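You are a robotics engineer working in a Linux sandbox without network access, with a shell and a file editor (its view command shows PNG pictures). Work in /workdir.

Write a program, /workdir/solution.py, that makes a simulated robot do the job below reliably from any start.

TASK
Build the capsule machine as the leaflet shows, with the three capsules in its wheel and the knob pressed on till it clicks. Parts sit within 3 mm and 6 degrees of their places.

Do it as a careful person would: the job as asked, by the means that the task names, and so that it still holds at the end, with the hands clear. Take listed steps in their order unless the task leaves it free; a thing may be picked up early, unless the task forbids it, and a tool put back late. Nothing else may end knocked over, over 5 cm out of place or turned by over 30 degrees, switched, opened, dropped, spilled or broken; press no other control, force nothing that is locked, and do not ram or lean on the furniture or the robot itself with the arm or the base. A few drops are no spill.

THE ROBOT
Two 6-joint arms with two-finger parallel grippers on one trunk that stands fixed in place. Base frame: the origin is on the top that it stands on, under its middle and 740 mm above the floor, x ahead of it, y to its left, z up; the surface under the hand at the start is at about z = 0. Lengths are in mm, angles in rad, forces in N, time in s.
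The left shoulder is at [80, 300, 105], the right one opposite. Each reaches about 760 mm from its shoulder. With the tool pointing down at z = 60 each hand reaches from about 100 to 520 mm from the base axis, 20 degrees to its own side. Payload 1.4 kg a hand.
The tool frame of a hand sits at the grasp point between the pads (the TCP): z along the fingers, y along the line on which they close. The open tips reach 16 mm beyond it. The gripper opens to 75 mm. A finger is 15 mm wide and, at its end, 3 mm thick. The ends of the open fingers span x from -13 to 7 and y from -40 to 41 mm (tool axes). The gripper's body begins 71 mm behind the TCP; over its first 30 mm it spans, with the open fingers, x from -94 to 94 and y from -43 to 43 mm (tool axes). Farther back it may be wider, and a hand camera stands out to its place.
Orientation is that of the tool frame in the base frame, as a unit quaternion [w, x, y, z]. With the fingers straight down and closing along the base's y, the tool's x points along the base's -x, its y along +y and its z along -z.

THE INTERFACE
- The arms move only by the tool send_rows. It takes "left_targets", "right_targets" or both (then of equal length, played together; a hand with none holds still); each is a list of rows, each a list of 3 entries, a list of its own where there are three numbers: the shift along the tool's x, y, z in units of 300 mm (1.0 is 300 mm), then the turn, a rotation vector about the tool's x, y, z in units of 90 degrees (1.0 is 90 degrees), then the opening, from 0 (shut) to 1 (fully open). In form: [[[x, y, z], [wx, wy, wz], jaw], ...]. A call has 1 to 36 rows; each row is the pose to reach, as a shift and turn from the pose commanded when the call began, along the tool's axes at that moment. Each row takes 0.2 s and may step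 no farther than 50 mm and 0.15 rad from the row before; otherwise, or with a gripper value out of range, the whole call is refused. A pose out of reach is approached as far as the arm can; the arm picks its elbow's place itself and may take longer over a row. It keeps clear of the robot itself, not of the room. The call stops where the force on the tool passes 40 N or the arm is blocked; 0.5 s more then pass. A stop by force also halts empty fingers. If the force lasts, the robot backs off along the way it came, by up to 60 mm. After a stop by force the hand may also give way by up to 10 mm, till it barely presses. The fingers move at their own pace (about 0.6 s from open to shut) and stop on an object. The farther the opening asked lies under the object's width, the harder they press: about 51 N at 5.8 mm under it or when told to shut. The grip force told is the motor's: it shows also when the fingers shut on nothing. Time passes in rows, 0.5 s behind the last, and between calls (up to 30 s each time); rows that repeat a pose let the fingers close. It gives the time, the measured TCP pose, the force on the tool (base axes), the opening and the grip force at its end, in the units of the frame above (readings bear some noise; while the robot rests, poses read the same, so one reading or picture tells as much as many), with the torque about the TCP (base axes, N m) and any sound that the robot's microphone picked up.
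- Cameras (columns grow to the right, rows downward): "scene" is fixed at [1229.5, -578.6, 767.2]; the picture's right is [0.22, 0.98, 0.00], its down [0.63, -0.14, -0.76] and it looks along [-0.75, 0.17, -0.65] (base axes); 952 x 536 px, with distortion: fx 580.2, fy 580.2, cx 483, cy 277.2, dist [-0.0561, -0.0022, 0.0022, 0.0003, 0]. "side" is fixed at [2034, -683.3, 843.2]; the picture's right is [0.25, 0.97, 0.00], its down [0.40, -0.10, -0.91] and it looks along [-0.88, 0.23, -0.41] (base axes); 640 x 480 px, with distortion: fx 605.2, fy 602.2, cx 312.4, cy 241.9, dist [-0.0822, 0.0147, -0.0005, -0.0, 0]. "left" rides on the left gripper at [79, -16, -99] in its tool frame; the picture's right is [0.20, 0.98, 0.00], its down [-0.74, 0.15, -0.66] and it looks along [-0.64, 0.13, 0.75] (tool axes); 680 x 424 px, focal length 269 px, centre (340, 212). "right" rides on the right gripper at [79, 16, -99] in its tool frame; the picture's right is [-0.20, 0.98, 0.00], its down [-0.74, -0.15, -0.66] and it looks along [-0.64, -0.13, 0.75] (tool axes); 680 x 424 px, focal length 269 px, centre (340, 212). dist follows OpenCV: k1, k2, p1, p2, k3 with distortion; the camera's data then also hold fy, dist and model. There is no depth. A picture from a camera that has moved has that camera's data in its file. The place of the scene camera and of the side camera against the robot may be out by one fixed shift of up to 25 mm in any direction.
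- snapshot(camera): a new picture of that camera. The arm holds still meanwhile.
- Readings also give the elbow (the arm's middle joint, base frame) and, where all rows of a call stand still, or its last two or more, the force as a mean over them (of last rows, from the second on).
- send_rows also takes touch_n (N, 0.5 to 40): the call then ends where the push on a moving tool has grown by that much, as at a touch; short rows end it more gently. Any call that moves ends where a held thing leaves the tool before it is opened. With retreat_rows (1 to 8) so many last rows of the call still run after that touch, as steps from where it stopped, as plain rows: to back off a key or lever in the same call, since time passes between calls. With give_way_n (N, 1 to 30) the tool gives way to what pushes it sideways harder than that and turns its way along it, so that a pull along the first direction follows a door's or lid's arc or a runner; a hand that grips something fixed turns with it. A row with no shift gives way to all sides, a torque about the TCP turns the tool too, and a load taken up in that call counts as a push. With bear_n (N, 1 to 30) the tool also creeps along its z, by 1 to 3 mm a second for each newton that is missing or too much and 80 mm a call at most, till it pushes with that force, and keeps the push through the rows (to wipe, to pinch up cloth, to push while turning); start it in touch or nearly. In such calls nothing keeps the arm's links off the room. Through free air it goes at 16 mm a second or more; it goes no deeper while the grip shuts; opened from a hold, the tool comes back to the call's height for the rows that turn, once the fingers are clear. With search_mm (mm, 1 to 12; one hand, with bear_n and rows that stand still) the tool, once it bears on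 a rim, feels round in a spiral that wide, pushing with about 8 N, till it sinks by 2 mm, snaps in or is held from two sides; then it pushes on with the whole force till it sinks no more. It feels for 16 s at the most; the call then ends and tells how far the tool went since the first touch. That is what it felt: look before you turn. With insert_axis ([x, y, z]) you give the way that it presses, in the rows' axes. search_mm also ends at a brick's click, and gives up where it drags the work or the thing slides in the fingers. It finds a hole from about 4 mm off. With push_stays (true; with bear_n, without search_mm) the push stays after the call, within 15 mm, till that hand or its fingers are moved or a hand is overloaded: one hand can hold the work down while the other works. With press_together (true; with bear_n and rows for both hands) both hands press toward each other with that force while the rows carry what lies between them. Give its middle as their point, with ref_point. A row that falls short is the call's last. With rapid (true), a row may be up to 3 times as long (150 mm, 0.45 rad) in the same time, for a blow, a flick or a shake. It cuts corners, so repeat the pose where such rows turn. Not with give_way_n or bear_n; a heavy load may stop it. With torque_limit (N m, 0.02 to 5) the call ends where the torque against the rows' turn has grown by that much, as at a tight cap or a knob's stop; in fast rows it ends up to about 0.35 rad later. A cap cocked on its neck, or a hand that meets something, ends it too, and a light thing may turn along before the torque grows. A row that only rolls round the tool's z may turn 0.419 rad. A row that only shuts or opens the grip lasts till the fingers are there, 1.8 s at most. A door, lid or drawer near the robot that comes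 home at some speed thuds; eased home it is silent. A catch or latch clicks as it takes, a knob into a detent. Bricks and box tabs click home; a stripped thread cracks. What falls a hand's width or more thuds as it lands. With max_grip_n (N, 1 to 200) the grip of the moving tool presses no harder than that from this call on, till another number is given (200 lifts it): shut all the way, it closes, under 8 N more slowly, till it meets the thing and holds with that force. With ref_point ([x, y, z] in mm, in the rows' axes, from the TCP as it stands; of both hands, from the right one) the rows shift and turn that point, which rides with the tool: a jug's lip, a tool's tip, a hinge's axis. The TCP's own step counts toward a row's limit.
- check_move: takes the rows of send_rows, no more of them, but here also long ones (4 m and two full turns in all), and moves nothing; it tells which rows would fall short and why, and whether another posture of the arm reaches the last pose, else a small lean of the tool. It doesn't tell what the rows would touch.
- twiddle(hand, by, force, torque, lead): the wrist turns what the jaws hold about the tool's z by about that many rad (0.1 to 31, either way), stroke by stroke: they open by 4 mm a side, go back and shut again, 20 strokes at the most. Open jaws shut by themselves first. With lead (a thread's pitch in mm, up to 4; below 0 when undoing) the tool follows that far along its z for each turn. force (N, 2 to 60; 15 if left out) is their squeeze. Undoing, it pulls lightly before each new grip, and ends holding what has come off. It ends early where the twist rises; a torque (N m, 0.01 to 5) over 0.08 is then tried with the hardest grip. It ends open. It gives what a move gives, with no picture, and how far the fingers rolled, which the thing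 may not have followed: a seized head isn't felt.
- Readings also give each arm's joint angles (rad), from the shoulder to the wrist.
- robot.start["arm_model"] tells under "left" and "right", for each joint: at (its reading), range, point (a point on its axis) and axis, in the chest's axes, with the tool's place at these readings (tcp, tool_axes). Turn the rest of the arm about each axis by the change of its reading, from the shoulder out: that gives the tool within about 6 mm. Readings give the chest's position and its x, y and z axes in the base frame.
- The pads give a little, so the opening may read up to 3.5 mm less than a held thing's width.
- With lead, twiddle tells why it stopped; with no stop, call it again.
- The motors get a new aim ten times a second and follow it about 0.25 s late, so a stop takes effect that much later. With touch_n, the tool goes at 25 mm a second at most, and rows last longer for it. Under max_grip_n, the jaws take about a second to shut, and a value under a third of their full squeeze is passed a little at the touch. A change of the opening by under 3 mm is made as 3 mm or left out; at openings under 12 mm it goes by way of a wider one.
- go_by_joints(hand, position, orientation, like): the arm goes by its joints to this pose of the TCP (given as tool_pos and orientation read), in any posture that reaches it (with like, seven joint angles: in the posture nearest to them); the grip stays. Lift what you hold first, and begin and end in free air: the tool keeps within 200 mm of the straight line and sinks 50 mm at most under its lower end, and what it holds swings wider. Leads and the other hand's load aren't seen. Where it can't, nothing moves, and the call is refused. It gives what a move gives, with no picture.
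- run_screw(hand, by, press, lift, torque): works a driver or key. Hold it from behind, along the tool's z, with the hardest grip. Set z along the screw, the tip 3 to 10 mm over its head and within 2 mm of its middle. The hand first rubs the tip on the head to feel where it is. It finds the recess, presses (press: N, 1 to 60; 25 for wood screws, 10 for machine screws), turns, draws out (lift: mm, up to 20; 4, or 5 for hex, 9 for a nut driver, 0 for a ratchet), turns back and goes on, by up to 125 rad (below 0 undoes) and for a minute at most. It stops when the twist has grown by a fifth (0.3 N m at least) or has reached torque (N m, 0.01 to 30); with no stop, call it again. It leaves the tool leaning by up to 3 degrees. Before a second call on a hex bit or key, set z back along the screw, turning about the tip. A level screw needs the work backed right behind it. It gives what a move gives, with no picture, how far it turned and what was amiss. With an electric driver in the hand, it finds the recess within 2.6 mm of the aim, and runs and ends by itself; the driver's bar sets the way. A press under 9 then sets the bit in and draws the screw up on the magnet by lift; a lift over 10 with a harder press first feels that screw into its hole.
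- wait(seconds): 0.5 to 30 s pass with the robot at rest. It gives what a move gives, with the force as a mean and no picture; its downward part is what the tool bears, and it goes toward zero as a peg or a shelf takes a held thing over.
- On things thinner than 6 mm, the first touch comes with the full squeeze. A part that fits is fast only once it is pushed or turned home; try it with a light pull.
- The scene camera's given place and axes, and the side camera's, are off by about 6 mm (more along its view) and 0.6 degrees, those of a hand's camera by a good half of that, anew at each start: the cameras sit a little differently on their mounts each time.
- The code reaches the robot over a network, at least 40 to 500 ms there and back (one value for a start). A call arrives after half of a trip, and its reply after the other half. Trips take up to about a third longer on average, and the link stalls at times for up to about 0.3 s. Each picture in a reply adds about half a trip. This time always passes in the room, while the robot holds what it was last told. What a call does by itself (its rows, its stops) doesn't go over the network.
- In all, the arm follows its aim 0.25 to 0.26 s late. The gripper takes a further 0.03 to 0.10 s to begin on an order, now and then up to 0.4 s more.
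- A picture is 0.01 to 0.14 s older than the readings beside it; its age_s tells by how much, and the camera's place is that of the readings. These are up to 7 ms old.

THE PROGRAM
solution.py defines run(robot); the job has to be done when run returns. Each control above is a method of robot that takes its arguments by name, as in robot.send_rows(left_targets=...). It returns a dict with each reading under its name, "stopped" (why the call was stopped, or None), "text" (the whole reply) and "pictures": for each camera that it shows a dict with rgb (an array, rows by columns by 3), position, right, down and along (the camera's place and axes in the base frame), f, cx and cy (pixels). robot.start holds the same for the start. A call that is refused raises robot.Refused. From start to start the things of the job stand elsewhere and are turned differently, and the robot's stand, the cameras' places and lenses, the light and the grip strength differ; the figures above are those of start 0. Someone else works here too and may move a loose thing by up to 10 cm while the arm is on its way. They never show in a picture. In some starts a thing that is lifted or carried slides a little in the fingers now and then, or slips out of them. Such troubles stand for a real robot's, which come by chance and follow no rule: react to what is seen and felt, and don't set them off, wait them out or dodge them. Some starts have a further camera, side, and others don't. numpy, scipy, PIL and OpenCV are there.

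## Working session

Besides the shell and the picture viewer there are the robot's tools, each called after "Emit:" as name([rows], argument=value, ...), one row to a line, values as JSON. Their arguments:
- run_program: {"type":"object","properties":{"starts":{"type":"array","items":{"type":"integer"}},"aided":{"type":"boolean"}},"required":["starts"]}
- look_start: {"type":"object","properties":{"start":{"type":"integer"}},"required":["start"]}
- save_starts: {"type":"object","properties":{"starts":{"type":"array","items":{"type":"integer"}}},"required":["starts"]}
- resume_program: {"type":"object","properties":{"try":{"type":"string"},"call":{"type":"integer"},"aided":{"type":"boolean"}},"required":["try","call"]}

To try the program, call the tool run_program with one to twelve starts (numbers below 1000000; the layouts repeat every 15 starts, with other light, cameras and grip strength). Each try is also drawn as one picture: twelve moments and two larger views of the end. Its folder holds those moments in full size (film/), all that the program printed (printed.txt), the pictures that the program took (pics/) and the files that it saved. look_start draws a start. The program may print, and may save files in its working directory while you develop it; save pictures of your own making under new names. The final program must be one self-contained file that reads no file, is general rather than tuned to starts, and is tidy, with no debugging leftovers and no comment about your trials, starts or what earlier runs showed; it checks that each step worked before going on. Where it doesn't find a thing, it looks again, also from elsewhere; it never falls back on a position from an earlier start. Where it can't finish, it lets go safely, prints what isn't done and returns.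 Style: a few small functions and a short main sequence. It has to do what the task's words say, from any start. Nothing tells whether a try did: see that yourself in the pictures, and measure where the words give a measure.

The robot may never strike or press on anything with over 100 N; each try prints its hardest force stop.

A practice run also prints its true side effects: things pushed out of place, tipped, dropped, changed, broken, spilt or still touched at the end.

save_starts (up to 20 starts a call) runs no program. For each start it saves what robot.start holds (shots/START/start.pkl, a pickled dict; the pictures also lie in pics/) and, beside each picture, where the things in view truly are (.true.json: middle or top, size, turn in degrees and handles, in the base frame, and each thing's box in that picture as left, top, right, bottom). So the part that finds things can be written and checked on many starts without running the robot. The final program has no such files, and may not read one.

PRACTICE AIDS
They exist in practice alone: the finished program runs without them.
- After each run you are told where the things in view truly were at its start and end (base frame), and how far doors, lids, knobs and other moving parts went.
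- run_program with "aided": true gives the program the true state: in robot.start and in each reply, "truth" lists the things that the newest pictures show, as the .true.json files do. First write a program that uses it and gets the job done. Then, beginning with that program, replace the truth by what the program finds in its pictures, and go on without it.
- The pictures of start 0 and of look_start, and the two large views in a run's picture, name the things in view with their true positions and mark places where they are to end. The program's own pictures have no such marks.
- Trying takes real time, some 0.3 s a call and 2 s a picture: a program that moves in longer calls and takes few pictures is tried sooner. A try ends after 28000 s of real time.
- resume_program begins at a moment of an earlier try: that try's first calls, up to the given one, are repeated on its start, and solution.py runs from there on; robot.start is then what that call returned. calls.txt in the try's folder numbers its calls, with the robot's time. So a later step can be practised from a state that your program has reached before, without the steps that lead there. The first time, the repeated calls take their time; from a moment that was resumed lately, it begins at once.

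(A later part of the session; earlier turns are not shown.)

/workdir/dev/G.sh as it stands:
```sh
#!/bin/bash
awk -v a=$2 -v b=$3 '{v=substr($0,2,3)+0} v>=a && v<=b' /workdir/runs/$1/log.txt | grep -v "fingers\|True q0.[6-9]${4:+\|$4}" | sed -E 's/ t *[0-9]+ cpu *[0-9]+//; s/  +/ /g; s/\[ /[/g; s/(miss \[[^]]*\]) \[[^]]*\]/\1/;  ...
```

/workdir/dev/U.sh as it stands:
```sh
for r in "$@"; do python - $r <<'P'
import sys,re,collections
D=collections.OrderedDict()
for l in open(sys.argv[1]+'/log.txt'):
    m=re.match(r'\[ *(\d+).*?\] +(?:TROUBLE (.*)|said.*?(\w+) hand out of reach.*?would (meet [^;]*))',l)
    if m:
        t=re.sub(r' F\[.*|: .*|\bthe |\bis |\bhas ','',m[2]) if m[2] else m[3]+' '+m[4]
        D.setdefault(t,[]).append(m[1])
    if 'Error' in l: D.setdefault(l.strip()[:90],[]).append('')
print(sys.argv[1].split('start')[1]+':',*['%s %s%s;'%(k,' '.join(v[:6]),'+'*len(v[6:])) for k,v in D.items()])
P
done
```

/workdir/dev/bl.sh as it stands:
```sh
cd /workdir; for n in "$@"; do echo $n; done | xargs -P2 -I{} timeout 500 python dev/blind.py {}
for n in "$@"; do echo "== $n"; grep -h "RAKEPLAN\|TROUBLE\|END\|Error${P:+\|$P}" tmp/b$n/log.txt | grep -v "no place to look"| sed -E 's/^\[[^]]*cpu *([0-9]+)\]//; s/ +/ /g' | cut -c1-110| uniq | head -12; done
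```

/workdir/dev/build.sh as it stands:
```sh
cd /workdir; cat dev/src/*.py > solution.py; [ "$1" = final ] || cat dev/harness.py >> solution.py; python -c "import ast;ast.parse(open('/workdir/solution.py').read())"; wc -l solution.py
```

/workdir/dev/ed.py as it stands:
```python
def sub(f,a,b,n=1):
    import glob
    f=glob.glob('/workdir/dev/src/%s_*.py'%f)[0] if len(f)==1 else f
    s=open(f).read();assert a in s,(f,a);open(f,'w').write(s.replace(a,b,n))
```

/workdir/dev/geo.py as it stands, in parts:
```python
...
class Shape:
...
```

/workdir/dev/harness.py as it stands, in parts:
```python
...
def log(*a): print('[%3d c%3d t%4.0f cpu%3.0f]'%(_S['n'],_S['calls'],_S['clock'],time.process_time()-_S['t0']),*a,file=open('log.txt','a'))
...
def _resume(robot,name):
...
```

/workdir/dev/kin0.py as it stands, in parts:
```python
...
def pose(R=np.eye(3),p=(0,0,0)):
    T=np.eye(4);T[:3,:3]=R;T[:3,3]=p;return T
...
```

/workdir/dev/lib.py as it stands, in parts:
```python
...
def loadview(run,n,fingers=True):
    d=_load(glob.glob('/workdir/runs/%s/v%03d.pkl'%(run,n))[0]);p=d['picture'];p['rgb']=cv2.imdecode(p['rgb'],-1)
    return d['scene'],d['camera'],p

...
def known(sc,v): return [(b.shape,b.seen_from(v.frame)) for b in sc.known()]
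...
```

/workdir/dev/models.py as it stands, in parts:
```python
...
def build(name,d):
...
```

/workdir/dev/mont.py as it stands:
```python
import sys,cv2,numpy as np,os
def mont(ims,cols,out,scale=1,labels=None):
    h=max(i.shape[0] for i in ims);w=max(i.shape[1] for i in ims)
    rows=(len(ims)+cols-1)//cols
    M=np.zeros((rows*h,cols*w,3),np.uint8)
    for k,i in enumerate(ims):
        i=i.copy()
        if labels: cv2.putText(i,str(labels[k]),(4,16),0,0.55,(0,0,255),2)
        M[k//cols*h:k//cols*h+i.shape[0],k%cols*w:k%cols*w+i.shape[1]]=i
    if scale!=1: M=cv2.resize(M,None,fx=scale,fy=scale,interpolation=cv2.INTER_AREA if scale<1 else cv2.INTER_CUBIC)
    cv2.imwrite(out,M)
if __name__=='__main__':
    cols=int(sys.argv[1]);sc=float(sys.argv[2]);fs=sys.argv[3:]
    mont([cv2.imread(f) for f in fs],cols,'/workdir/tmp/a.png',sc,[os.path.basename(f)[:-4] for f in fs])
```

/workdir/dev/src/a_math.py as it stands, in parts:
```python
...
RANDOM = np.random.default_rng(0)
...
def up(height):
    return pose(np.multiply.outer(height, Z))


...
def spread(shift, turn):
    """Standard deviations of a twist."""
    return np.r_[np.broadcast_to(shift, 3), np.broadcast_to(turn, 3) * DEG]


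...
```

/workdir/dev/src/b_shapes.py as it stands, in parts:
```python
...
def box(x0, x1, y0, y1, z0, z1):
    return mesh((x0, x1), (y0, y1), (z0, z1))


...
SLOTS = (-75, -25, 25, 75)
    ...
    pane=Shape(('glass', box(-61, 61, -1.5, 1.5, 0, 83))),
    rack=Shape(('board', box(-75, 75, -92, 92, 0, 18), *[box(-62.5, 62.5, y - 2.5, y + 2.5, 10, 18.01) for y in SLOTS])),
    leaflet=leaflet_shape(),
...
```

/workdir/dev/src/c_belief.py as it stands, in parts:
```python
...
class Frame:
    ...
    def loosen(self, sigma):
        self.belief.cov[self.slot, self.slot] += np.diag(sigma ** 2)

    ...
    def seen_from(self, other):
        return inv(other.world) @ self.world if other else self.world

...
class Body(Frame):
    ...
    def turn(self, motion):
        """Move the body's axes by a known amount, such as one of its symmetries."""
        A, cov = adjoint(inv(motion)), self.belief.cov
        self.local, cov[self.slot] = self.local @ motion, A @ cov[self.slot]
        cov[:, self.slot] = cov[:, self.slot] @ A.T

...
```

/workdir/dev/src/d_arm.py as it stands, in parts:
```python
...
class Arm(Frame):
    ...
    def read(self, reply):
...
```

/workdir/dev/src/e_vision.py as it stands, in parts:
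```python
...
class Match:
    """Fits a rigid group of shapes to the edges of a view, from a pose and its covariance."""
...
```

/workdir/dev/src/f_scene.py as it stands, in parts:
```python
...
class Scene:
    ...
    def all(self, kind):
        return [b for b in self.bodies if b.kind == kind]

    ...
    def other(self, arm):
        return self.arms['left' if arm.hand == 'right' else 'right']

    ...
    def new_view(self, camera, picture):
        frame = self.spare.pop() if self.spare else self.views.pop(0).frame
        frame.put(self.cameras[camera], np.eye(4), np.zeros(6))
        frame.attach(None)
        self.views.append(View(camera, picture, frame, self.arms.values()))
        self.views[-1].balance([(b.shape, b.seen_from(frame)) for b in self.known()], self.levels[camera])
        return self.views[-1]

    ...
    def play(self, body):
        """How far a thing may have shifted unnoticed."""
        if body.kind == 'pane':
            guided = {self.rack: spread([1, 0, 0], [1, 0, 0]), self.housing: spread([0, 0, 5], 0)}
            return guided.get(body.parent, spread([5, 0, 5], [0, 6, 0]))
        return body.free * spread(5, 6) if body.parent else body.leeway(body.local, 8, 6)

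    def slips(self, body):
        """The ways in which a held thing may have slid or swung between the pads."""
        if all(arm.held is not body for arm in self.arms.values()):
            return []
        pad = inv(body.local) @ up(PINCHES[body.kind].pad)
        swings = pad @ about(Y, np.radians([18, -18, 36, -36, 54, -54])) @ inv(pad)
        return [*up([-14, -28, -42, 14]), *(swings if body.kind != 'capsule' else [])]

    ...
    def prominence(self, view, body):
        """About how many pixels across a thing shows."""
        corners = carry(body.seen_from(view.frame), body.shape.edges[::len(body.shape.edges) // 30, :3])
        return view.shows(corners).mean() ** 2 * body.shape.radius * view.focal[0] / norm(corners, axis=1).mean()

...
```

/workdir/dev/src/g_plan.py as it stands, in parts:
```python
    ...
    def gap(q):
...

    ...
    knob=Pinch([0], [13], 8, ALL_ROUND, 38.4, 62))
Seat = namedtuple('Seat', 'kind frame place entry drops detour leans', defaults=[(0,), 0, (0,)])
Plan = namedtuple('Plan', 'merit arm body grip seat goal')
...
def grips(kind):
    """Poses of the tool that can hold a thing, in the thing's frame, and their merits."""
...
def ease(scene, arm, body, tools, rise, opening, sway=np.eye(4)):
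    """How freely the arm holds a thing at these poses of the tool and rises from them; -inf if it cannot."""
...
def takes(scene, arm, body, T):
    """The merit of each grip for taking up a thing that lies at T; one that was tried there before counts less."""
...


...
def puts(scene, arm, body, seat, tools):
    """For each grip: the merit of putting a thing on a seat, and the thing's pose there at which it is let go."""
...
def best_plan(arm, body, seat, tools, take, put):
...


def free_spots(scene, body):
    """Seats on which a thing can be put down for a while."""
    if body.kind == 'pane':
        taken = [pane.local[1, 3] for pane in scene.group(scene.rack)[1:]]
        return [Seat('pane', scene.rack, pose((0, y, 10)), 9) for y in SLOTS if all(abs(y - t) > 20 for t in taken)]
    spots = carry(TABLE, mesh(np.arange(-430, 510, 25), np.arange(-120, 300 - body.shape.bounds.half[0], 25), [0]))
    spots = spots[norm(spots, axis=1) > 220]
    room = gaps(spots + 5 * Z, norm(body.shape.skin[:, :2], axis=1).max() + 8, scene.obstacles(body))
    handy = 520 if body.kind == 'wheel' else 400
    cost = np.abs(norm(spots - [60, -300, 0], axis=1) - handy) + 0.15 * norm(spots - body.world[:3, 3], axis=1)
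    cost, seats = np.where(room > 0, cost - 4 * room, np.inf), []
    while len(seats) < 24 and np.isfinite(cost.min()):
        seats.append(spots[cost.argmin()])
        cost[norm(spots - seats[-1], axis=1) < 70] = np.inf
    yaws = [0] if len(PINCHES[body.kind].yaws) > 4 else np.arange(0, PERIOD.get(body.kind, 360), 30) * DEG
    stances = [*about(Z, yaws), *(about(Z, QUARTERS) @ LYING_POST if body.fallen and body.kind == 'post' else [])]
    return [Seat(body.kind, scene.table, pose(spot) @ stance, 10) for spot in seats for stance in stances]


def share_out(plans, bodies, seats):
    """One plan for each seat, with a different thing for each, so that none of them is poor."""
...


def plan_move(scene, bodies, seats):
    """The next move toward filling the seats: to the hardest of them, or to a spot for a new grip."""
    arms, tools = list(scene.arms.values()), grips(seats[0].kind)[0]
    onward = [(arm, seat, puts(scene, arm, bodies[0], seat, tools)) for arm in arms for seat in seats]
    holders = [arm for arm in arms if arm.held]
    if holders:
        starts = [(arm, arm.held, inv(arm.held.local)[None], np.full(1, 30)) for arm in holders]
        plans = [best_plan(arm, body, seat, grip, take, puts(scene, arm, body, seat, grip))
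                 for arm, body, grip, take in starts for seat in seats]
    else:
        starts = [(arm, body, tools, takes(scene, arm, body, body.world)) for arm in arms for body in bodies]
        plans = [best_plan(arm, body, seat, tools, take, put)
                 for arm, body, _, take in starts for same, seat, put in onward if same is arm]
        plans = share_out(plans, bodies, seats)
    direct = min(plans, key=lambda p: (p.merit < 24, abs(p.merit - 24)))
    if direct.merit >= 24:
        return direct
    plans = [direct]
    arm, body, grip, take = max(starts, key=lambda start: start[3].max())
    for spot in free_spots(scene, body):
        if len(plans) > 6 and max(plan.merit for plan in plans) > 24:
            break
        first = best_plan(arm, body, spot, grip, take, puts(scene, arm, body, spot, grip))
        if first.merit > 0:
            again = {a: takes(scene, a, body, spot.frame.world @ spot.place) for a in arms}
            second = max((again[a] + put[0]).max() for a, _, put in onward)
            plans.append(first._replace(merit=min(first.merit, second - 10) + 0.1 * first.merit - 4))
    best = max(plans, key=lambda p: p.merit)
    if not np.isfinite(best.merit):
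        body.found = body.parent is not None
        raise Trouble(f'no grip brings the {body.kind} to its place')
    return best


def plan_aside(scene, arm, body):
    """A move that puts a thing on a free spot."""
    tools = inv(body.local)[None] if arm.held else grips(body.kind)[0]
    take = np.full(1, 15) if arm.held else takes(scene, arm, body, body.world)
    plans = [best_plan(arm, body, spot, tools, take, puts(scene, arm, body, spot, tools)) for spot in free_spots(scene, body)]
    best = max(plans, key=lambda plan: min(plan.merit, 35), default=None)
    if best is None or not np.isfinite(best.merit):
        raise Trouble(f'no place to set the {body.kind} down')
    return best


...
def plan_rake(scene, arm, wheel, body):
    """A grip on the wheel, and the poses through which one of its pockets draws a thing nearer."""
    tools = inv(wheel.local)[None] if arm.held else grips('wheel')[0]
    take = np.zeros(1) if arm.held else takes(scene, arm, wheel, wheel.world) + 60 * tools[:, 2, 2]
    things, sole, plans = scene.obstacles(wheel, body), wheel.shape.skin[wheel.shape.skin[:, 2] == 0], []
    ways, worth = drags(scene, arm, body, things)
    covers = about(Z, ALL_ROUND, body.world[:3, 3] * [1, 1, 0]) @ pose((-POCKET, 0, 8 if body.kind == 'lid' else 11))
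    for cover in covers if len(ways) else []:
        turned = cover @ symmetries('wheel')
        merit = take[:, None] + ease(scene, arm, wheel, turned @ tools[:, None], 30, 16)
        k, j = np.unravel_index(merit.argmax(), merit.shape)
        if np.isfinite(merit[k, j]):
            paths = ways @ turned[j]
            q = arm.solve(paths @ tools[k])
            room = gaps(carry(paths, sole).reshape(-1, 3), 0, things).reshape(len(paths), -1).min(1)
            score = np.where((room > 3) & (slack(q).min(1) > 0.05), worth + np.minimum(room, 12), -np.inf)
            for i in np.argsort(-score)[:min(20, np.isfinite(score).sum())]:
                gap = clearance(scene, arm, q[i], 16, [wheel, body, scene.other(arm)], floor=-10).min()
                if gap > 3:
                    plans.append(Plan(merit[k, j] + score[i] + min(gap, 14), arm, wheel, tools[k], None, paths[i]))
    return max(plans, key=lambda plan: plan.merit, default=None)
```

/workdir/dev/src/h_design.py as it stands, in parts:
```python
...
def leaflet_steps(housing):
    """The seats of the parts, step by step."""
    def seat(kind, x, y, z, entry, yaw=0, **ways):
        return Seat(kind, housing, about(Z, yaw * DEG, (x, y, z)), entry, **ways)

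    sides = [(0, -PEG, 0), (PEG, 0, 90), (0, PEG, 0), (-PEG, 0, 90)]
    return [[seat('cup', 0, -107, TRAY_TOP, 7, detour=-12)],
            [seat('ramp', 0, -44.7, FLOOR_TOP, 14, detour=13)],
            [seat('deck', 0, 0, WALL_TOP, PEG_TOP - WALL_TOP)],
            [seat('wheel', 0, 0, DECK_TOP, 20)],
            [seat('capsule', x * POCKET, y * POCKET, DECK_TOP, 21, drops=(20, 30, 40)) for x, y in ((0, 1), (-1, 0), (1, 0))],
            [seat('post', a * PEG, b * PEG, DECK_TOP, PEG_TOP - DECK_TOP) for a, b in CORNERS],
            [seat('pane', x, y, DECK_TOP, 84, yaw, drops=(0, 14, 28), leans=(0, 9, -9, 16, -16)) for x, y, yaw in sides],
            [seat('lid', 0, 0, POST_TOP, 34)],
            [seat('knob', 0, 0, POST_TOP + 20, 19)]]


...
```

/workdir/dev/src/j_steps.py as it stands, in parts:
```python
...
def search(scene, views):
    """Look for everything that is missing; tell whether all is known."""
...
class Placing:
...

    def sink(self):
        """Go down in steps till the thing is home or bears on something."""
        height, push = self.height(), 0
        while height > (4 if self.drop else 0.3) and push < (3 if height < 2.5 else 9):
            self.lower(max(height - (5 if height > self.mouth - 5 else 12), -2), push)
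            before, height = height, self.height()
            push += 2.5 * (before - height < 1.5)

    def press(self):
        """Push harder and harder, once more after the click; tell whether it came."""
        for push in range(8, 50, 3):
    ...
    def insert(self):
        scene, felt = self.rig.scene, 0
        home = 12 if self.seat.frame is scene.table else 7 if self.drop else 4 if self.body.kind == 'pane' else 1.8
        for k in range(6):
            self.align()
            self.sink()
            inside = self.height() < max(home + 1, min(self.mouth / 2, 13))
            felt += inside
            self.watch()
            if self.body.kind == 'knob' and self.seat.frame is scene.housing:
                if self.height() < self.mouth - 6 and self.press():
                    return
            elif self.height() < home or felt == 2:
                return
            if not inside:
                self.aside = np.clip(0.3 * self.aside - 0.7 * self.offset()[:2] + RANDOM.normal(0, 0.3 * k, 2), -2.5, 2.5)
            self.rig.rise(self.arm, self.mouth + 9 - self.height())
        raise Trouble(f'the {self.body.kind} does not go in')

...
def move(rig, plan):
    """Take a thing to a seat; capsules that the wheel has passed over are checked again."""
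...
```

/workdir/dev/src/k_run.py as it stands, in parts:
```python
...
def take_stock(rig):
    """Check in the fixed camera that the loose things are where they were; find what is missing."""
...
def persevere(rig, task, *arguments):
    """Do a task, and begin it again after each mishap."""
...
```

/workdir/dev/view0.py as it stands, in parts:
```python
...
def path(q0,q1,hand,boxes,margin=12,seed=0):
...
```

View /workdir/tmp/a.png

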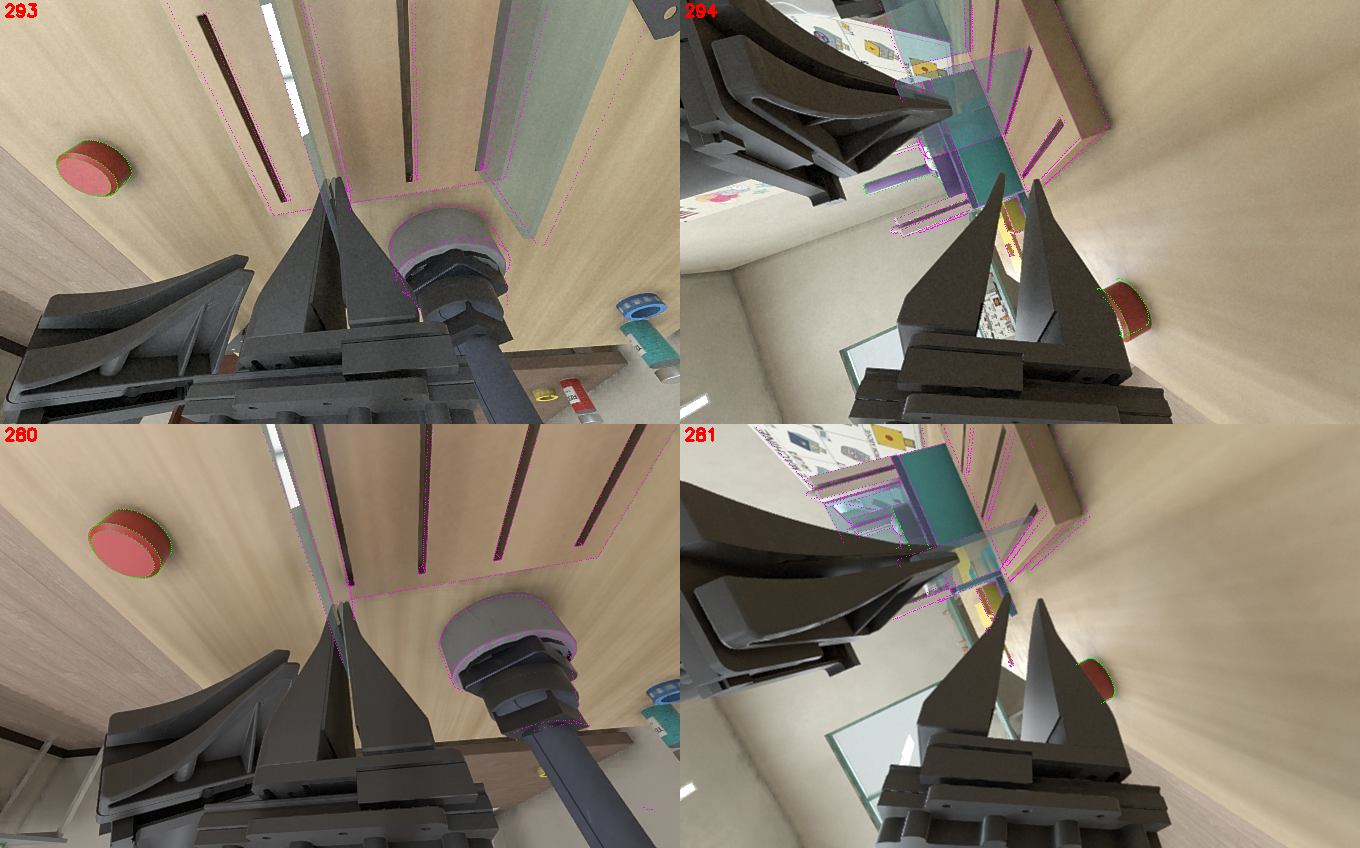

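```bash
cd /workdir && bash dev/G.sh 034_start185 313 316 "view\|housing\|lid\|knob" | tail -22; bash dev/G.sh 034_start185 317 384 "move\|view\|housing\|True\|None\|False" | grep -A1 "SINK" | grep -v "^--" | head -30; grep -h "SINK pane" runs/034_*/log.txt | grep -v "m9" | sed -E 's/.*SINK pane//' | awk '{printf "%s/%s ", $3, $8}'
```

```text
314 move r 3 to [367 -199 234] miss [0.7 -0.3 -0.6] F [2 0 2]
314 move r 5 to [367 -199 229] miss [-0.3 0.5 4 ] F [2 1 4]
314 move r 5 to [367 -199 227] miss [-0.7 -0.6 5.9] F [2 1 7]
314 move r 5 to [367 -199 228] miss [0.9 0.1 3.1] F [0 1 7]
314 move r 5 to [367 -199 226] miss [2.2 0.2 3.3] F [1 1 9]
314 move r 6 to [367 -199 224] miss [2.6 2.3 3.3] F [1 1 9]
314 move r 6 to [367 -199 222] miss [3 0.7 4.9] F [2 2 10]
314 move r 13 to [367 -199 214] miss [5.8 3.4 4.4] F [3 2 9]
314 move r 14 to [367 -199 206] miss [9.7 4.9 2.9] F [4 3 8]
314 move r 17 to [367 -199 196] miss [11 6.4 4.4] F [3 2 8]
314 move r 18 to [367 -199 187] miss [11.2 6.8 9.3] F [4 4 10]
314 move r 19 to [367 -199 183] miss [11.2 6.4 10.9] F [3 3 12]
314 move r 18 to [367 -199 181] miss [10.8 6.1 11.2] F [2 2 13]
314 move r 18 to [367 -199 179] miss [11 6.1 12 ] F [1 2 14]
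314 SINK pane -4.0 -16.5 42.4 -3.5 1.1 0.5
315 pane2 False q0.35 n82 s3.3
316 pane2 True q0.29 n96 s3.5 | -28.3 0.2 22.4 0.4 29.1 -0.2
316 WATCH pane -2.0 11.7 63.7 25.3 0.6 0.6
316 move r 30 to [378 -191 222] miss [-0.4 0 -0.6] F [-2 -1 -4]
316 move l 30 to [276 -96 251] miss [4.1 2.6 1.9] F [-2 1 -3]
316 move l 470 to [339 359 362] miss [0.1 -1 2.4] F [1 -1 -0]
316 ADVANCE pane
323 SINK pane 0.2 -1.3 -0.6 -0.3 0.2 0.1
325 WATCH pane 3.8 -0.9 8.2 0.2 -8.9 -0.1
327 SINK pane -5.0 1.2 57.8 -0.7 1.2 -0.4
329 WATCH pane 1.9 1.7 64.3 -1.2 -5.8 -0.2
335 SINK pane -0.9 -1.2 68.6 -0.7 0.8 -0.2
337 WATCH pane -1.6 -2.4 70.5 -1.1 1.1 -0.2
341 SINK pane -2.4 -3.5 67.9 -0.9 1.1 -0.3
343 WATCH pane -3.4 -4.6 70.1 -1.5 1.5 -0.3
347 SINK pane -0.6 -0.6 69.6 -0.4 0.2 0.1
349 WATCH pane -1.5 -0.4 70.5 -0.5 0.2 0
355 SINK pane 0.5 -1.2 69.3 -0.6 0.1 0.1
357 WATCH pane -0.7 -0.9 70.8 -0.7 0.4 0.1
368 SINK pane -0.1 -0.4 54.2 -0.2 0.7 0
370 WATCH pane -2.6 1.9 55.5 0 0.7 -0.2
374 SINK pane -1.5 -0.9 53.5 -0.2 0.8 -0.1
376 WATCH pane -2.0 -2.1 54.9 -0.5 1.1 -0.2
380 SINK pane -0.5 -0.7 -1.1 -0.5 0.3 0
382 WATCH pane 0.2 -2.0 -1.3 -1.1 0.1 0
0.7/m84 0.1/m84 -0.3/m70 -3.4/m70 84.5/m84 83.9/m84 3.2/m84 -0.2/m84 42.4/m84 -0.6/m70 57.8/m70 68.6/m70 67.9/m70 69.6/m70 69.3/m70 54.2/m56 53.5/m56 -1.1/m56 -0.3/m84 3.0/m70 0.3/m84 -0.1/m84 
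```

```bash
cd /workdir && cat > dev/sinks.py <<'E'
import sys,re
for f in sys.argv[2:]:
    M=[]
    for l in open(f+'/log.txt'):
        if '] view' in l: M=[]
        m=re.search(r'move . (\d+) to \[(.*?)\] miss \[(.*?)\] \[.*?\] F \[(.*?)\]',l)
        if m: M.append((float(m[2].split()[2])+float(m[3].split()[2]),float(m[3].split()[2]),float(m[4].split()[2])))
        if 'SINK '+sys.argv[1] in l:
            w=l.split('SINK')[1].split()
            if w[8]!='m9': print(f[-3:],l[1:4],w[3],w[8],' '.join('%.0f/%.0f'%(a[0]-b[0],b[2]-M[0][2]) for a,b in zip(M,M[1:13])))
E
python dev/sinks.py pane runs/034_*
```

```text
173 229 0.7 m84 3/-1 1/0 4/-5 4/-4 4/3 10/-1 11/-1 11/0 11/0 12/0 11/0 4/3
173 244 0.1 m84 0/-2 2/-1 1/1 -1/-4 5/-1 6/0 12/0 12/-1 12/0 12/-1 12/-1 13/-1
173 261 -0.3 m70 4/0 4/0 5/0 13/0 11/-1 11/-1 12/0 12/0 5/0
173 313 -3.4 m70 0/0 2/-1 4/0 4/-3 6/-1 12/-1 11/-1 13/1 15/0 8/-1
185 268 84.5 m84 2/-1 0/0 1/0 -0/4 1/4
185 278 83.9 m84 -0/1 0/0 2/0 0/0 -1/0 0/2 0/8 1/9
185 284 3.2 m84 1/0 1/0 3/-2 5/-3 2/2 2/3 10/0 11/0 10/0 12/0 11/1 10/1
185 299 -0.2 m84 -0/1 1/0 5/1 3/-3 12/-4 13/-4 12/0 14/1 11/0 11/0 3/1 1/3
185 314 42.4 m84 3/0 0/2 0/5 2/5 2/7 2/7 0/8 8/7 10/6 8/6 4/8 2/10
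185 323 -0.6 m70 5/-1 0/-2 6/0 12/0 13/0 12/1 12/-1 11/0 4/0
185 327 57.8 m70 0/0 4/4 -1/1 0/6 1/7 -0/11 5/11 6/13 1/18
185 335 68.6 m70 5/2 1/3 0/1 -0/-1 1/4 0/6 2/8 0/9
185 341 67.9 m70 8/0 -2/-2 1/-2 -1/-2 1/0 0/1 1/5 0/7 1/10
185 347 69.6 m70 0/0 -0/0 2/-1 -3/-3 4/1 -1/3 -0/5 0/7 0/10
185 355 69.3 m70 3/-1 2/0 -2/-3 1/3 -1/4 1/10 0/12
185 368 54.2 m56 -0/1 2/1 1/2 0/3 0/5 1/9
185 374 53.5 m56 9/1 -1/-2 -3/-2 1/2 1/2 1/5 -1/6 2/10 0/9
185 380 -1.1 m56 3/1 4/1 9/0 13/0 13/0 13/1 9/0
188 255 -0.3 m84 2/1 0/0 3/0 -1/-2 5/-3 8/1 9/-2 12/-2 11/0 11/1 12/1 12/0
188 272 3.0 m70 2/0 4/0 7/1 16/1 16/0 15/-1 14/1
188 346 0.3 m84 0/0 3/-1 7/0 12/0 12/-1 14/-1 13/-1 13/-1 12/-1 2/1
188 384 -0.1 m84 -2/5 2/3 3/5 3/4 5/5 6/4 11/4 13/3 14/4 14/4 14/3 8/7
```

```bash
cd /workdir && bash dev/G.sh 034_start185 168 178 "view\|housing\|lid\|knob\|True\|None" | grep -B4 -A6 "lost its" | cut -c1-150; grep -h "said" runs/034_start185/log.txt | sed -E 's/ t *[0-9]+ cpu *[0-9]+//; s/  +/ /g' | cut -c1-170 | head -5; bash dev/G.sh 034_start185 441 484 "move\|view\|housing\|True\|None\|rack False" | grep -A1 "SINK\|RELEASE\|False" | grep -v "^--" | head -24
```

```text
173 move r 3 to [128 6 78] miss [0.1 -0.3 -1.8] F [0 0 2]
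173 move r 2 to [128 6 78] miss [0.3 -0.8 0.3] F [-1 0 -1]
174 GRASP off 0.2 0.3 -0.2 0 0.1 0.1 -> 0.5 0.1 0.3 -0.4 0.2 0.2
174 said ['stopped in row 10 (right hand): the held thing left the tool; the commanded pose is now the measured one']
174 TROUBLE the right hand has lost its load
174 move r 30 to [127 6 153] miss [1.7 2.4 0.6] F [-1 -2 -2]
174 move l 30 to [337 361 392] miss [2.6 0.2 4.5] F [-1 -0 -3]
174 move r 608 to [241 -499 472] miss [-0.9 -0.6 2.6] F [1 1 -2]
174 move l 32 to [339 360 362] miss [2 -0.9 2.6] F [1 -0 2]
174 ADVANCE post
176 move r 543 to [92 -60 193] miss [-0.5 -6.2 -2.6] F [0 -1 1]
[174 c615] said ['stopped in row 10 (right hand): the held thing left the tool; the commanded pose is now the measured one']
449 SINK pane -1.8 2.1 9.8 0.2 0.4 0.4
451 WATCH pane 0.2 1.4 11.2 -0.3 -0.1 0.8
455 SINK pane -1.8 -0.6 7.3 -0.4 0.3 0.3
457 WATCH pane 2.1 -0.9 9.3 -0.2 -0.1 0.1
463 SINK pane -2.9 1.6 1.0 0.4 0.3 0.2
465 WATCH pane 0.8 0.7 11.5 0.2 0.2 0.1
473 SINK pane -2.5 2.4 2.8 0.6 0.5 0
475 WATCH pane 0.6 1.6 12.0 0.3 0.3 0.1
475 RELEASE pane 2.2 -0.6 0 0 0 0
476 ADVANCE pane
478 pane0 False q0.16 n104 s0.4 | 0.3 1.3 1.3 0.2 -0.1 0.2
478 TROUBLE the pane is not where it was
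484 pane0 False q0.18 n114 s2.3 | -1.5 0 2.8 -0.1 0.1 -0.5
484 TROUBLE the pane is not where it was
```

```bash
cd /workdir && cat > tmp/rk.py <<'E'
exec(open('/workdir/dev/lib.py').read())
V=[]
for run,ns in (('034_start173',range(267,306)),('034_start188',range(351,374)),('034_start185',range(386,410))):
    for n in ns:
        sc,cam,p=loadview(run,n)
        if cam=='scene': continue
        v=sc.new_view(cam,p)
        if sc.prominence(v,sc.rack)<25: continue
        V.append((v,sc.rack.seen_from(v.frame),v.hands+[(b.shape,b.seen_from(v.frame)) for b in sc.known() if b.kind not in('rack','pane')]))
print(len(V));V=V[::2]
def shape(P): return Shape(('board', box(-P['a'],P['a'],-P['b'],P['b'],0,P['h']), *[box(-P['l'],P['l'],y-P['w'],y+P['w'],10,P['h']+.01) for y in SLOTS]))
def score(P):
    s=shape(P);return np.mean([Match(v,[(s,np.eye(4))],o,T@up(18-P['h']),np.diag(spread(3,1)**2)).quality for v,T,o in V])
P=dict(a=75,b=92,h=18,l=62.5,w=2.5)
for r in range(2):
  for k,st in dict(h=2,a=2,b=2,l=1,w=.3).items():
    d=np.arange(-2,4)*st/(1+r);s=[score({**P,k:P[k]+x}) for x in d];P[k]+=d[np.argmax(s)];print(k,P[k],np.round(s,3).tolist())
E
timeout 560 python tmp/rk.py
```

```text
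75
h 22.0 [0.6800000071525574, 0.7089999914169312, 0.746999979019165, 0.7839999794960022, 0.7870000004768372, 0.7770000100135803]
a 75.0 [0.7570000290870667, 0.7730000019073486, 0.7870000004768372, 0.7789999842643738, 0.7739999890327454, 0.7689999938011169]
b 92.0 [0.6790000200271606, 0.7089999914169312, 0.7870000004768372, 0.7289999723434448, 0.6980000138282776, 0.6990000009536743]
l 62.5 [0.7770000100135803, 0.7799999713897705, 0.7870000004768372, 0.7860000133514404, 0.7770000100135803, 0.7710000276565552]
w 2.8 [0.6930000185966492, 0.7540000081062317, 0.7870000004768372, 0.7879999876022339, 0.7639999985694885, 0.6909999847412109]
h 23.0 [0.777999997138977, 0.7839999794960022, 0.7870000004768372, 0.7879999876022339, 0.7829999923706055, 0.7770000100135803]
a 75.0 [0.7749999761581421, 0.7850000262260437, 0.7879999876022339, 0.7850000262260437, 0.7799999713897705, 0.7789999842643738]
b 92.0 [0.7089999914169312, 0.7509999871253967, 0.7879999876022339, 0.7730000019073486, 0.7260000109672546, 0.6980000138282776]
l 63.0 [0.7820000052452087, 0.7870000004768372, 0.7879999876022339, 0.7889999747276306, 0.7879999876022339, 0.7839999794960022]
w 2.65 [0.7850000262260437, 0.7910000085830688, 0.7889999747276306, 0.7799999713897705, 0.765999972820282, 0.7379999756813049]
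```

```bash
cd /workdir && python - <<'E'
import sys;sys.path.insert(0,'dev')
from ed import sub
sub('b',"box(-75, 75, -92, 92, 0, 18), *[box(-62.5, 62.5, y - 2.5, y + 2.5, 10, 18.01) for y in SLOTS]","box(-75, 75, -92, 92, 0, 22.5), *[box(-63, 63, y - 2.6, y + 2.6, 10, 22.51) for y in SLOTS]")
sub('g',"""'kind frame place entry drops detour leans', defaults=[(0,), 0, (0,)])""","""'kind frame place entry home drops detour leans', defaults=[1.8, (0,), 0, (0,)])""")
sub('g',"pose((0, y, 10)), 9) for","pose((0, y, 10)), 13, 6) for")
sub('g',"pose(spot) @ stance, 10) for","pose(spot) @ stance, 10, 12) for")
sub('h',"DECK_TOP, 21, drops=(20, 30, 40)) for x, y in ((0, 1), (-1, 0), (1, 0))],","DECK_TOP, 21, home=7, drops=(20, 30, 40))\n             for x, y in ((0, 1), (-1, 0), (1, 0))],")
sub('h',"84, yaw, drops=(0, 14, 28), leans=(0, 9, -9, 16, -16)) for x, y, yaw in sides],","84, yaw, home=12, drops=(0, 14, 28), leans=(0, 9, -9, 16, -16))\n             for x, y, yaw in sides],")
sub('j','''        scene, felt = self.rig.scene, 0
        home = 12 if self.seat.frame is scene.table else 7 if self.drop else 4 if self.body.kind == 'pane' else 1.8
''','''        scene, home, felt = self.rig.scene, self.seat.home, 0
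''')
sub('j','''    def sink(self):
        """Go down in steps till the thing is home or bears on something."""
        height, push = self.height(), 0
''','''    def sink(self, gentle):
        """Go down in steps till the thing is home, or bears on something, at the mouth by more than `gentle` newtons."""
        height, push, force = self.height(), 0, self.arm.force[2]
''')
sub('j','''            push += 2.5 * (before - height < 1.5)
''','''            push += 2.5 * (before - height < 1.5)
            if height > self.mouth - 25 and self.arm.force[2] - force > gentle:
                break
''')
sub('j',"            self.sink()\n","            self.sink(6 + 0.5 * k if self.body.kind == 'pane' else 30)\n")
s=open('dev/src/g_plan.py').read()
a=s.index("def plan_move");b=s.index("    if direct.merit >= 24:")
s=s[:a]+'''def holds(scene, arm, body):
    """The grips in which an arm can have a thing, and their merits."""
    if arm.held is body:
        return inv(body.local)[None], np.full(1, 30)
    return grips(body.kind)[0], takes(scene, arm, body, body.world)


def plan_move(scene, bodies, seats):
    """The next move toward filling the seats: to the hardest of them, or to a spot for a new grip."""
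    arms = scene.arms.values()
    held = [arm.held for arm in arms if arm.held]
    onward = [(arm, seat, puts(scene, arm, bodies[0], seat, grips(seat.kind)[0])) for arm in arms for seat in seats]
    starts = [(arm, body, *holds(scene, arm, body)) for arm in arms for body in bodies if body is not scene.other(arm).held]
    plans = [best_plan(arm, body, seat, grip, take, puts(scene, arm, body, seat, grip) if body in held else put)
             for arm, body, grip, take in starts for same, seat, put in onward if same is arm]
    plans = [plan for plan in share_out(plans, bodies, seats) if plan.body in (held or bodies)]
    direct = min(plans, key=lambda p: (p.merit < 24, abs(p.merit - 24)))
'''+s[b:]
open('dev/src/g_plan.py','w').write(s)
sub('g',"""            plans.append(first._replace(merit=min(first.merit, second - 10) + 0.1 * first.merit - 4))""","""            merit = min(first.merit, second - 10) + 0.1 * first.merit - 4
            plans.append(first._replace(merit=merit * (0.5 if spot.frame is scene.rack else 1)))""")
sub('g','''    tools = inv(body.local)[None] if arm.held else grips(body.kind)[0]
    take = np.full(1, 15) if arm.held else takes(scene, arm, body, body.world)
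''','''    tools, take = holds(scene, arm, body)
''')
sub('g',"min(plan.merit, 35)","min(plan.merit, take.max() + 15)")
sub('g','''    tools = inv(wheel.local)[None] if arm.held else grips('wheel')[0]
    take = np.zeros(1) if arm.held else takes(scene, arm, wheel, wheel.world) + 60 * tools[:, 2, 2]
''','''    tools, take = holds(scene, arm, wheel)
''')
sub('g',"merit = take[:, None] + ease(","merit = (take + 60 * tools[:, 2, 2])[:, None] + ease(")
E
cat > dev/hooks.py <<'E'
def dev_run(robot):
    rig=_resume(robot,'034_start173/c723');sc=rig.scene
    persevere(rig,advance)
    def shuffle(rig):
        take_stock(rig);arm=sc.arms['right']
        b=arm.held or max([b for b in sc.all('pane') if not b.seat],key=lambda b:takes(sc,arm,b,b.world).max()+RANDOM.normal(0,5))
        p=plan_aside(sc,arm,b);log('PLAN aside',p.merit,p.goal[1,3]);move(rig,p)
    for k in range(5): persevere(rig,shuffle)
    del sc.steps[7:]
    build(rig)
E
bash dev/build.sh; ls runs/034_start173/c723.pkl; bash dev/G.sh 034_start173 316 325 "view\|housing\|True\|None" | head -24
```

```text
2188 solution.py
runs/034_start173/c723.pkl
316 ADVANCE lid
317 move l 476 to [335 347 353] miss [0.3 -1.5 0.3] F [-0 -2 -2]
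317 move r 78 to [278 -209 229] miss [-0.4 -1.1 -0.4] F [2 -0 1]
318 move r 16 to [277 -209 213] miss [-0.2 0.1 -0.3] F [2 0 2]
319 move r 15 to [277 -209 198] miss [0.3 -0.8 0.4] F [1 1 2]
320 move r 14 to [277 -209 185] miss [-0.4 1.9 -0.4] F [1 -0 2]
320 move r 2 to [277 -209 185] miss [0.8 1.4 0.5] F [-1 0 -1]
320 move r 2 to [277 -209 185] miss [-1.5 0.5 -0.7] F [-2 1 -2]
320 move r 2 to [277 -209 185] miss [0.2 0.4 0 ] F [-1 1 -2]
321 GRASP off 0.8 0.7 -0.1 -0.1 0.5 -0.2 -> 1.4 0 -0.2 -0.1 0.6 -0.2
321 move r 45 to [276 -209 229] miss [2.1 0.4 0.2] F [-0 0 -4]
322 TROUBLE no clear way for the right arm
322 TROUBLE no clear way for the right arm
322 move r 30 to [278 -208 259] miss [2.1 -0 0.2] F [-2 1 -3]
322 move l 30 to [335 345 383] miss [-0.8 1.2 2.3] F [-2 -0 -3]
322 move l 32 to [335 347 353] miss [-0.6 1.6 -1.4] F [1 0 3]
322 ADVANCE wheel
323 RAKEPLAN lid r 524 merit 84 tilt 32 z 103 from [551 -283] to [504 -286] r 478
323 TROUBLE no clear way for the right arm
323 TROUBLE no clear way for the right arm
323 move r 30 to [279 -209 289] miss [2.4 -0.4 0.2] F [-1 -0 -3]
323 move l 30 to [335 349 382] miss [0.2 0.4 0.7] F [-1 -0 -2]
323 move l 30 to [335 347 353] miss [-1.3 -1.3 -0.8] F [0 0 2]
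323 ADVANCE wheel
```

Emit:
resume_program(try="034_start173", call=723)

```text
start 173: the program ran to its end; ended at 2097 s after 791 calls; force stops 0; side effects: none; picture: runs/035_start173/film.png
truly, at the start (base frame, mm): machine housing middle [304.0, -184.0, 54.0], turned 130.0 degrees; capsule ramp middle [424.0, -63.0, 20.0], turned 73.0 degrees; catch cup middle [367.0, 3.0, 14.0], turned -55.0 degrees; deck plate middle [418.0, -381.0, 14.0], turned -29.0 degrees; dosing wheel middle [553.0, -608.0, 59.0], turned 102.0 degrees; prize capsule middle [660.0, -389.0, 15.0], turned -113.0 degrees; prize capsule middle [480.0, -514.0, 15.0], turned -63.0 degrees; prize capsule middle [713.0, -475.0, 15.0], turned -101.0 degrees; grooved post middle [119.0, 96.0, 47.0], turned 163.0 degrees; window pane middle [207.0, -22.0, 52.0], turned 136.0 degrees; grooved post middle [204.0, 111.0, 47.0], turned 146.0 degrees; window pane middle [173.0, -58.0, 52.0], turned 136.0 degrees; grooved post middle [12.0, -147.0, 47.0], turned 172.0 degrees; window pane middle [138.0, -94.0, 52.0], turned 136.0 degrees; grooved post middle [-46.0, -71.0, 47.0], turned 141.0 degrees; window pane middle [103.0, -130.0, 52.0], turned 136.0 degrees
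truly, at the end (base frame, mm): machine housing middle [304.0, -184.0, 54.0], turned 130.0 degrees; capsule ramp middle [315.0, -175.0, 30.0], turned 130.0 degrees; catch cup middle [363.0, -135.0, 20.0], turned 130.0 degrees; deck plate middle [281.0, -204.0, 86.0], turned 130.0 degrees; dosing wheel middle [281.0, -204.0, 139.0], turned 130.0 degrees; prize capsule middle [260.0, -179.0, 95.0], turned -120.0 degrees; prize capsule middle [255.0, -226.0, 95.0], turned 2.0 degrees; prize capsule middle [303.0, -229.0, 95.0], turned -65.0 degrees; grooved post middle [377.0, -212.0, 127.0], turned 130.0 degrees; window pane middle [333.0, -159.0, 122.0], turned 130.0 degrees; grooved post middle [185.0, -195.0, 127.0], turned 130.0 degrees; window pane middle [238.0, -151.0, 122.0], turned 40.0 degrees; grooved post middle [290.0, -107.0, 127.0], turned 129.0 degrees; window pane middle [325.0, -255.0, 122.0], turned -140.0 degrees; grooved post middle [272.0, -299.0, 127.0], turned 130.0 degrees; window pane middle [229.0, -248.0, 122.0], turned 130.0 degrees
```

```bash
cd /workdir && bash dev/U.sh runs/035_*; grep -h "PLAN\|SINK" runs/035_start173/log.txt | sed -E 's/^\[[^]]*\] +//; s/  +/ /g; s/-?0\.0/0/g; s/merit //; s/grip //; s/SINK pane [^ ]+ [^ ]+ ([^ ]+).*/\1/; s/(aside [0-9]+)\.[0-9]+/\1/' | tr '\n' ' ' | sed 's/PLAN/\n/g'
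```

```text
173: out of reach for right arm 235; pane does not go in 318; no place to look from for left arm 320 381;

 pane2 right 27 tilt 24 [-20. 0. 54.] to housing 0 68.0 80 0 0 0 82.6 
 pane2 right 49 tilt 28 [-20. -0. 86.] to housing 68.0 0 80 0 0 90 1.1 
 aside 51 25.0 10.2 2.1 
 aside 49 75.0 12.8 12.4 12.4 12.1 12.4 12.7 
 aside 56 -75.0 15.3 13.4 3.0 
 aside 51 75.0 1.1 
 aside 49 25.0 -0.1 
 aside 48 -75.0 3.1 
 pane1 right 23 tilt 16 [ 0. 0. 54.] to housing -68.0 0 80 0 0 -90 0.1 
 pane0 right 16 tilt 0 [-20. 0. 66.] to rack 0 75.0 10 0 0 0 1.7 
 pane0 right 21 tilt 24 [20. 0. 54.] to housing 0 68.0 80 0 0 180 0.4 
 pane3 right 16 tilt 8 [-40. 0. 66.] to rack 0 75.0 10 0 0 0 11.9 0.1 
 pane3 left 42 tilt 56 [ 0. 0. 66.] to housing 0 -68.0 94.0 0 0 180 -0.8 
```

```bash
cd /workdir && grep -h "fit v.* pane2\|WATCH\|SINK\|TROUBLE\|GRASP" runs/035_start173/log.txt | awk '{v=substr($0,2,3)+0} v>=222 && v<=248' | sed -E 's/^\[ *([0-9]+)[^]]*\] +/\1 /; s/  +/ /g; s/-?0\.0/0/g; s/fit v[0-9]+ pane2 //; s/ s[0-9.]+ / /; s/\| (0 ){5}0//' | cut -c1-70 | head -34
```

```text
222 True q0.80 n134 | 0.2 0.6 -0.7 0.2 0 0.2
222 GRASP off -0.2 -0.4 0.2 0.1 0.1 0 -> 0.1 -0.2 0 0.4 0 -0.3 open 3.
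223 True q0.76 n159 | -3.5 1.1 0.8 0.7 1.8 1.8
226 True q0.36 n145 | 2.7 -0.8 -0.3 -0.8 -1.1 -0.8
227 True q0.85 n46 | -0.2 0.1 -0.1 -0.1 0 0.1
227 WATCH pane 1.3 0.3 108.6 -1.0 -1.1 -0.3 | m84 
228 True q0.32 n127 | 0.6 0 0 0 -0.2 -0.1
229 True q0.68 n72 | 0.1 0.1 0.5 0.1 0.1 0.1
229 WATCH pane 1.3 1.1 92.2 0 -0.3 0.1 | m84 
230 True q0.33 n126 | 0.3 0 -0.1 0 -0.1 -0.1
231 True q0.68 n71 | -0.1 0 0.1 0 0.1 0.1
231 WATCH pane 1.1 0.6 92.4 0 -0.4 0.1 | m84 
231 SINK pane -2.6 -0.9 82.6 1.4 0.9 -0.1 | m84 
232 True q0.26 n105 | 0.2 -0.1 -0.1 -0.1 -0.1 0
233 True q0.39 n66 | 5.7 0.2 -28.4 -0.1 -3.0 0.1
233 WATCH pane 1.7 -8.6 57.7 -12.7 -1.6 0.7 | m84 
234 False q0.29 n94 
235 True q0.82 n59 | -1.2 -0.5 -2.6 -0.4 -1.1 0.1
235 WATCH pane 4.1 -10.2 66.6 -7.5 -3.0 1.0 | m84 
235 TROUBLE out of reach for the right arm
239 None q0.40 n125 
240 True q0.21 n134 | -4.0 -0.8 32.2 0.8 3.8 -1.1
240 WATCH pane 1.1 -8.0 138.1 -3.8 0.8 -1.3 | m84 
241 True q0.70 n156 | 0.9 0.5 -0.4 0 0.3 0.8
242 True q0.73 n145 | 0 -0.5 -0.4 -0.1 -0.3 -0.1
242 WATCH pane 0.1 0.4 90.9 -0.3 -0.1 1.0 | m84 
242 SINK pane 1.0 0.2 1.1 0 -0.1 0.1 | m84 
243 True q0.64 n60 | 0 0.2 0 0 -0.1 0
244 None q0.24 n55 
244 WATCH pane 0.7 0.4 1.5 0 -0.1 -0.2 | m84 
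245 True q0.61 n89 | 0 -0.2 -0.3 -0.2 0 0
```

```bash
cd /workdir && python - <<'E'
import sys;sys.path.insert(0,'dev')
from ed import sub
sub('f','''            shift = self.play(body)
            others = [(self.match(view, body, shift, slip), slip) for slip in [np.eye(4), *self.slips(body)]]
            worth = [m.score - (0.5 * np.count_nonzero(shift) + 2 * (k > 0)) / m.count if m.count > 0.6 * match.count else 0
                     for k, (m, _) in enumerate(others)]
            if max(worth) > max(match.score + 0.06, 0.6):
                match, slip = others[np.argmax(worth)]
                body.turn(slip)
                body.loosen(shift)
''','''            match = self.rematch(view, body, match)
''')
sub('f','''    def fit(self, view, body):''','''    def rematch(self, view, body, first):
        """A clearly better match than the first, if the thing is taken to have shifted or slipped."""
        shift, better = self.play(body), []
        for k, slip in enumerate([np.eye(4), *self.slips(body)]):
            match = self.match(view, body, shift, slip)
            if match.count > 0.6 * first.count:
                worth, toll = match.score - 0.5 * np.count_nonzero(shift) / match.count, 9 * (k > 0) / match.count
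                if worth > max(first.score + 0.06 + toll, 0.6):
                    better.append((worth - toll, match, slip))
        if not better:
            return first
        _, match, slip = max(better, key=lambda option: option[0])
        body.turn(slip)
        body.loosen(shift)
        return match

    def fit(self, view, body):''')
sub('i',"if gap[0] < 4 and gap.max()","if gap[0] < (12 if arm.held else 4) and gap.max()")
sub('i',"gap > min(12, gap.max() - 1)","gap > min(13, gap.max() - 1)")
E
: > dev/hooks.py; bash dev/build.sh; find runs/034_start18[58] runs/035* -name "v*.pkl" -delete; E=1 P="PLAN pane" bash dev/bl.sh 8 5
```

```text
2197 solution.py
== 8
 RAKEPLAN capsule2 r 676 merit 100 tilt 88 z 104 from [ 722. -508.] to [ 492. -419.] r 430
 RAKEPLAN capsule2 r 676 merit 111 tilt 88 z 102 from [ 722. -508.] to [ 492. -419.] r 430
 PLAN pane0 left merit 29 tilt 56 grip [-20. 0. 66.] to housing 0.0 68.0 94.0 0.0 0.0 0.0
 PLAN pane1 right merit 44 tilt 32 grip [20. 0. 66.] to housing 68.0 0.0 80.0 -0.0 -0.0 -90.0
 PLAN pane2 right merit 16 tilt 16 grip [ 0. 0. 42.] to housing -68.0 0.0 94.0 0.0 0.0 90.0
 PLAN pane3 right merit 16 tilt 8 grip [40. 0. 66.] to rack 0.0 -75.0 10.0 0.0 0.0 0.0
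 PLAN pane3 left merit 41 tilt 56 grip [ 0. 0. 66.] to housing 0.0 -68.0 94.0 0.0 0.0 0.0
 END []
== 5
 RAKEPLAN capsule1 r 720 merit 91 tilt 88 z 104 from [ 737. -520.] to [ 514. -430.] r 480
 RAKEPLAN capsule1 r 720 merit 101 tilt 88 z 101 from [ 737. -520.] to [ 514. -430.] r 480
 PLAN pane2 right merit 38 tilt 24 grip [20. 0. 54.] to housing 68.0 0.0 80.0 -0.0 -0.0 -90.0
 PLAN pane1 right merit 39 tilt 24 grip [20. 0. 54.] to housing -68.0 0.0 80.0 -0.0 -0.0 -90.0
 PLAN pane0 right merit 41 tilt 24 grip [20. 0. 54.] to housing 0.0 68.0 80.0 0.0 0.0 180.0
 PLAN pane3 right merit 12 tilt 0 grip [-40. 0. 66.] to rack 0.0 -75.0 10.0 0.0 0.0 180.0
 PLAN pane3 right merit 35 tilt 24 grip [-20. 0. 54.] to housing 0.0 -68.0 80.0 0.0 0.0 0.0
 END []
```

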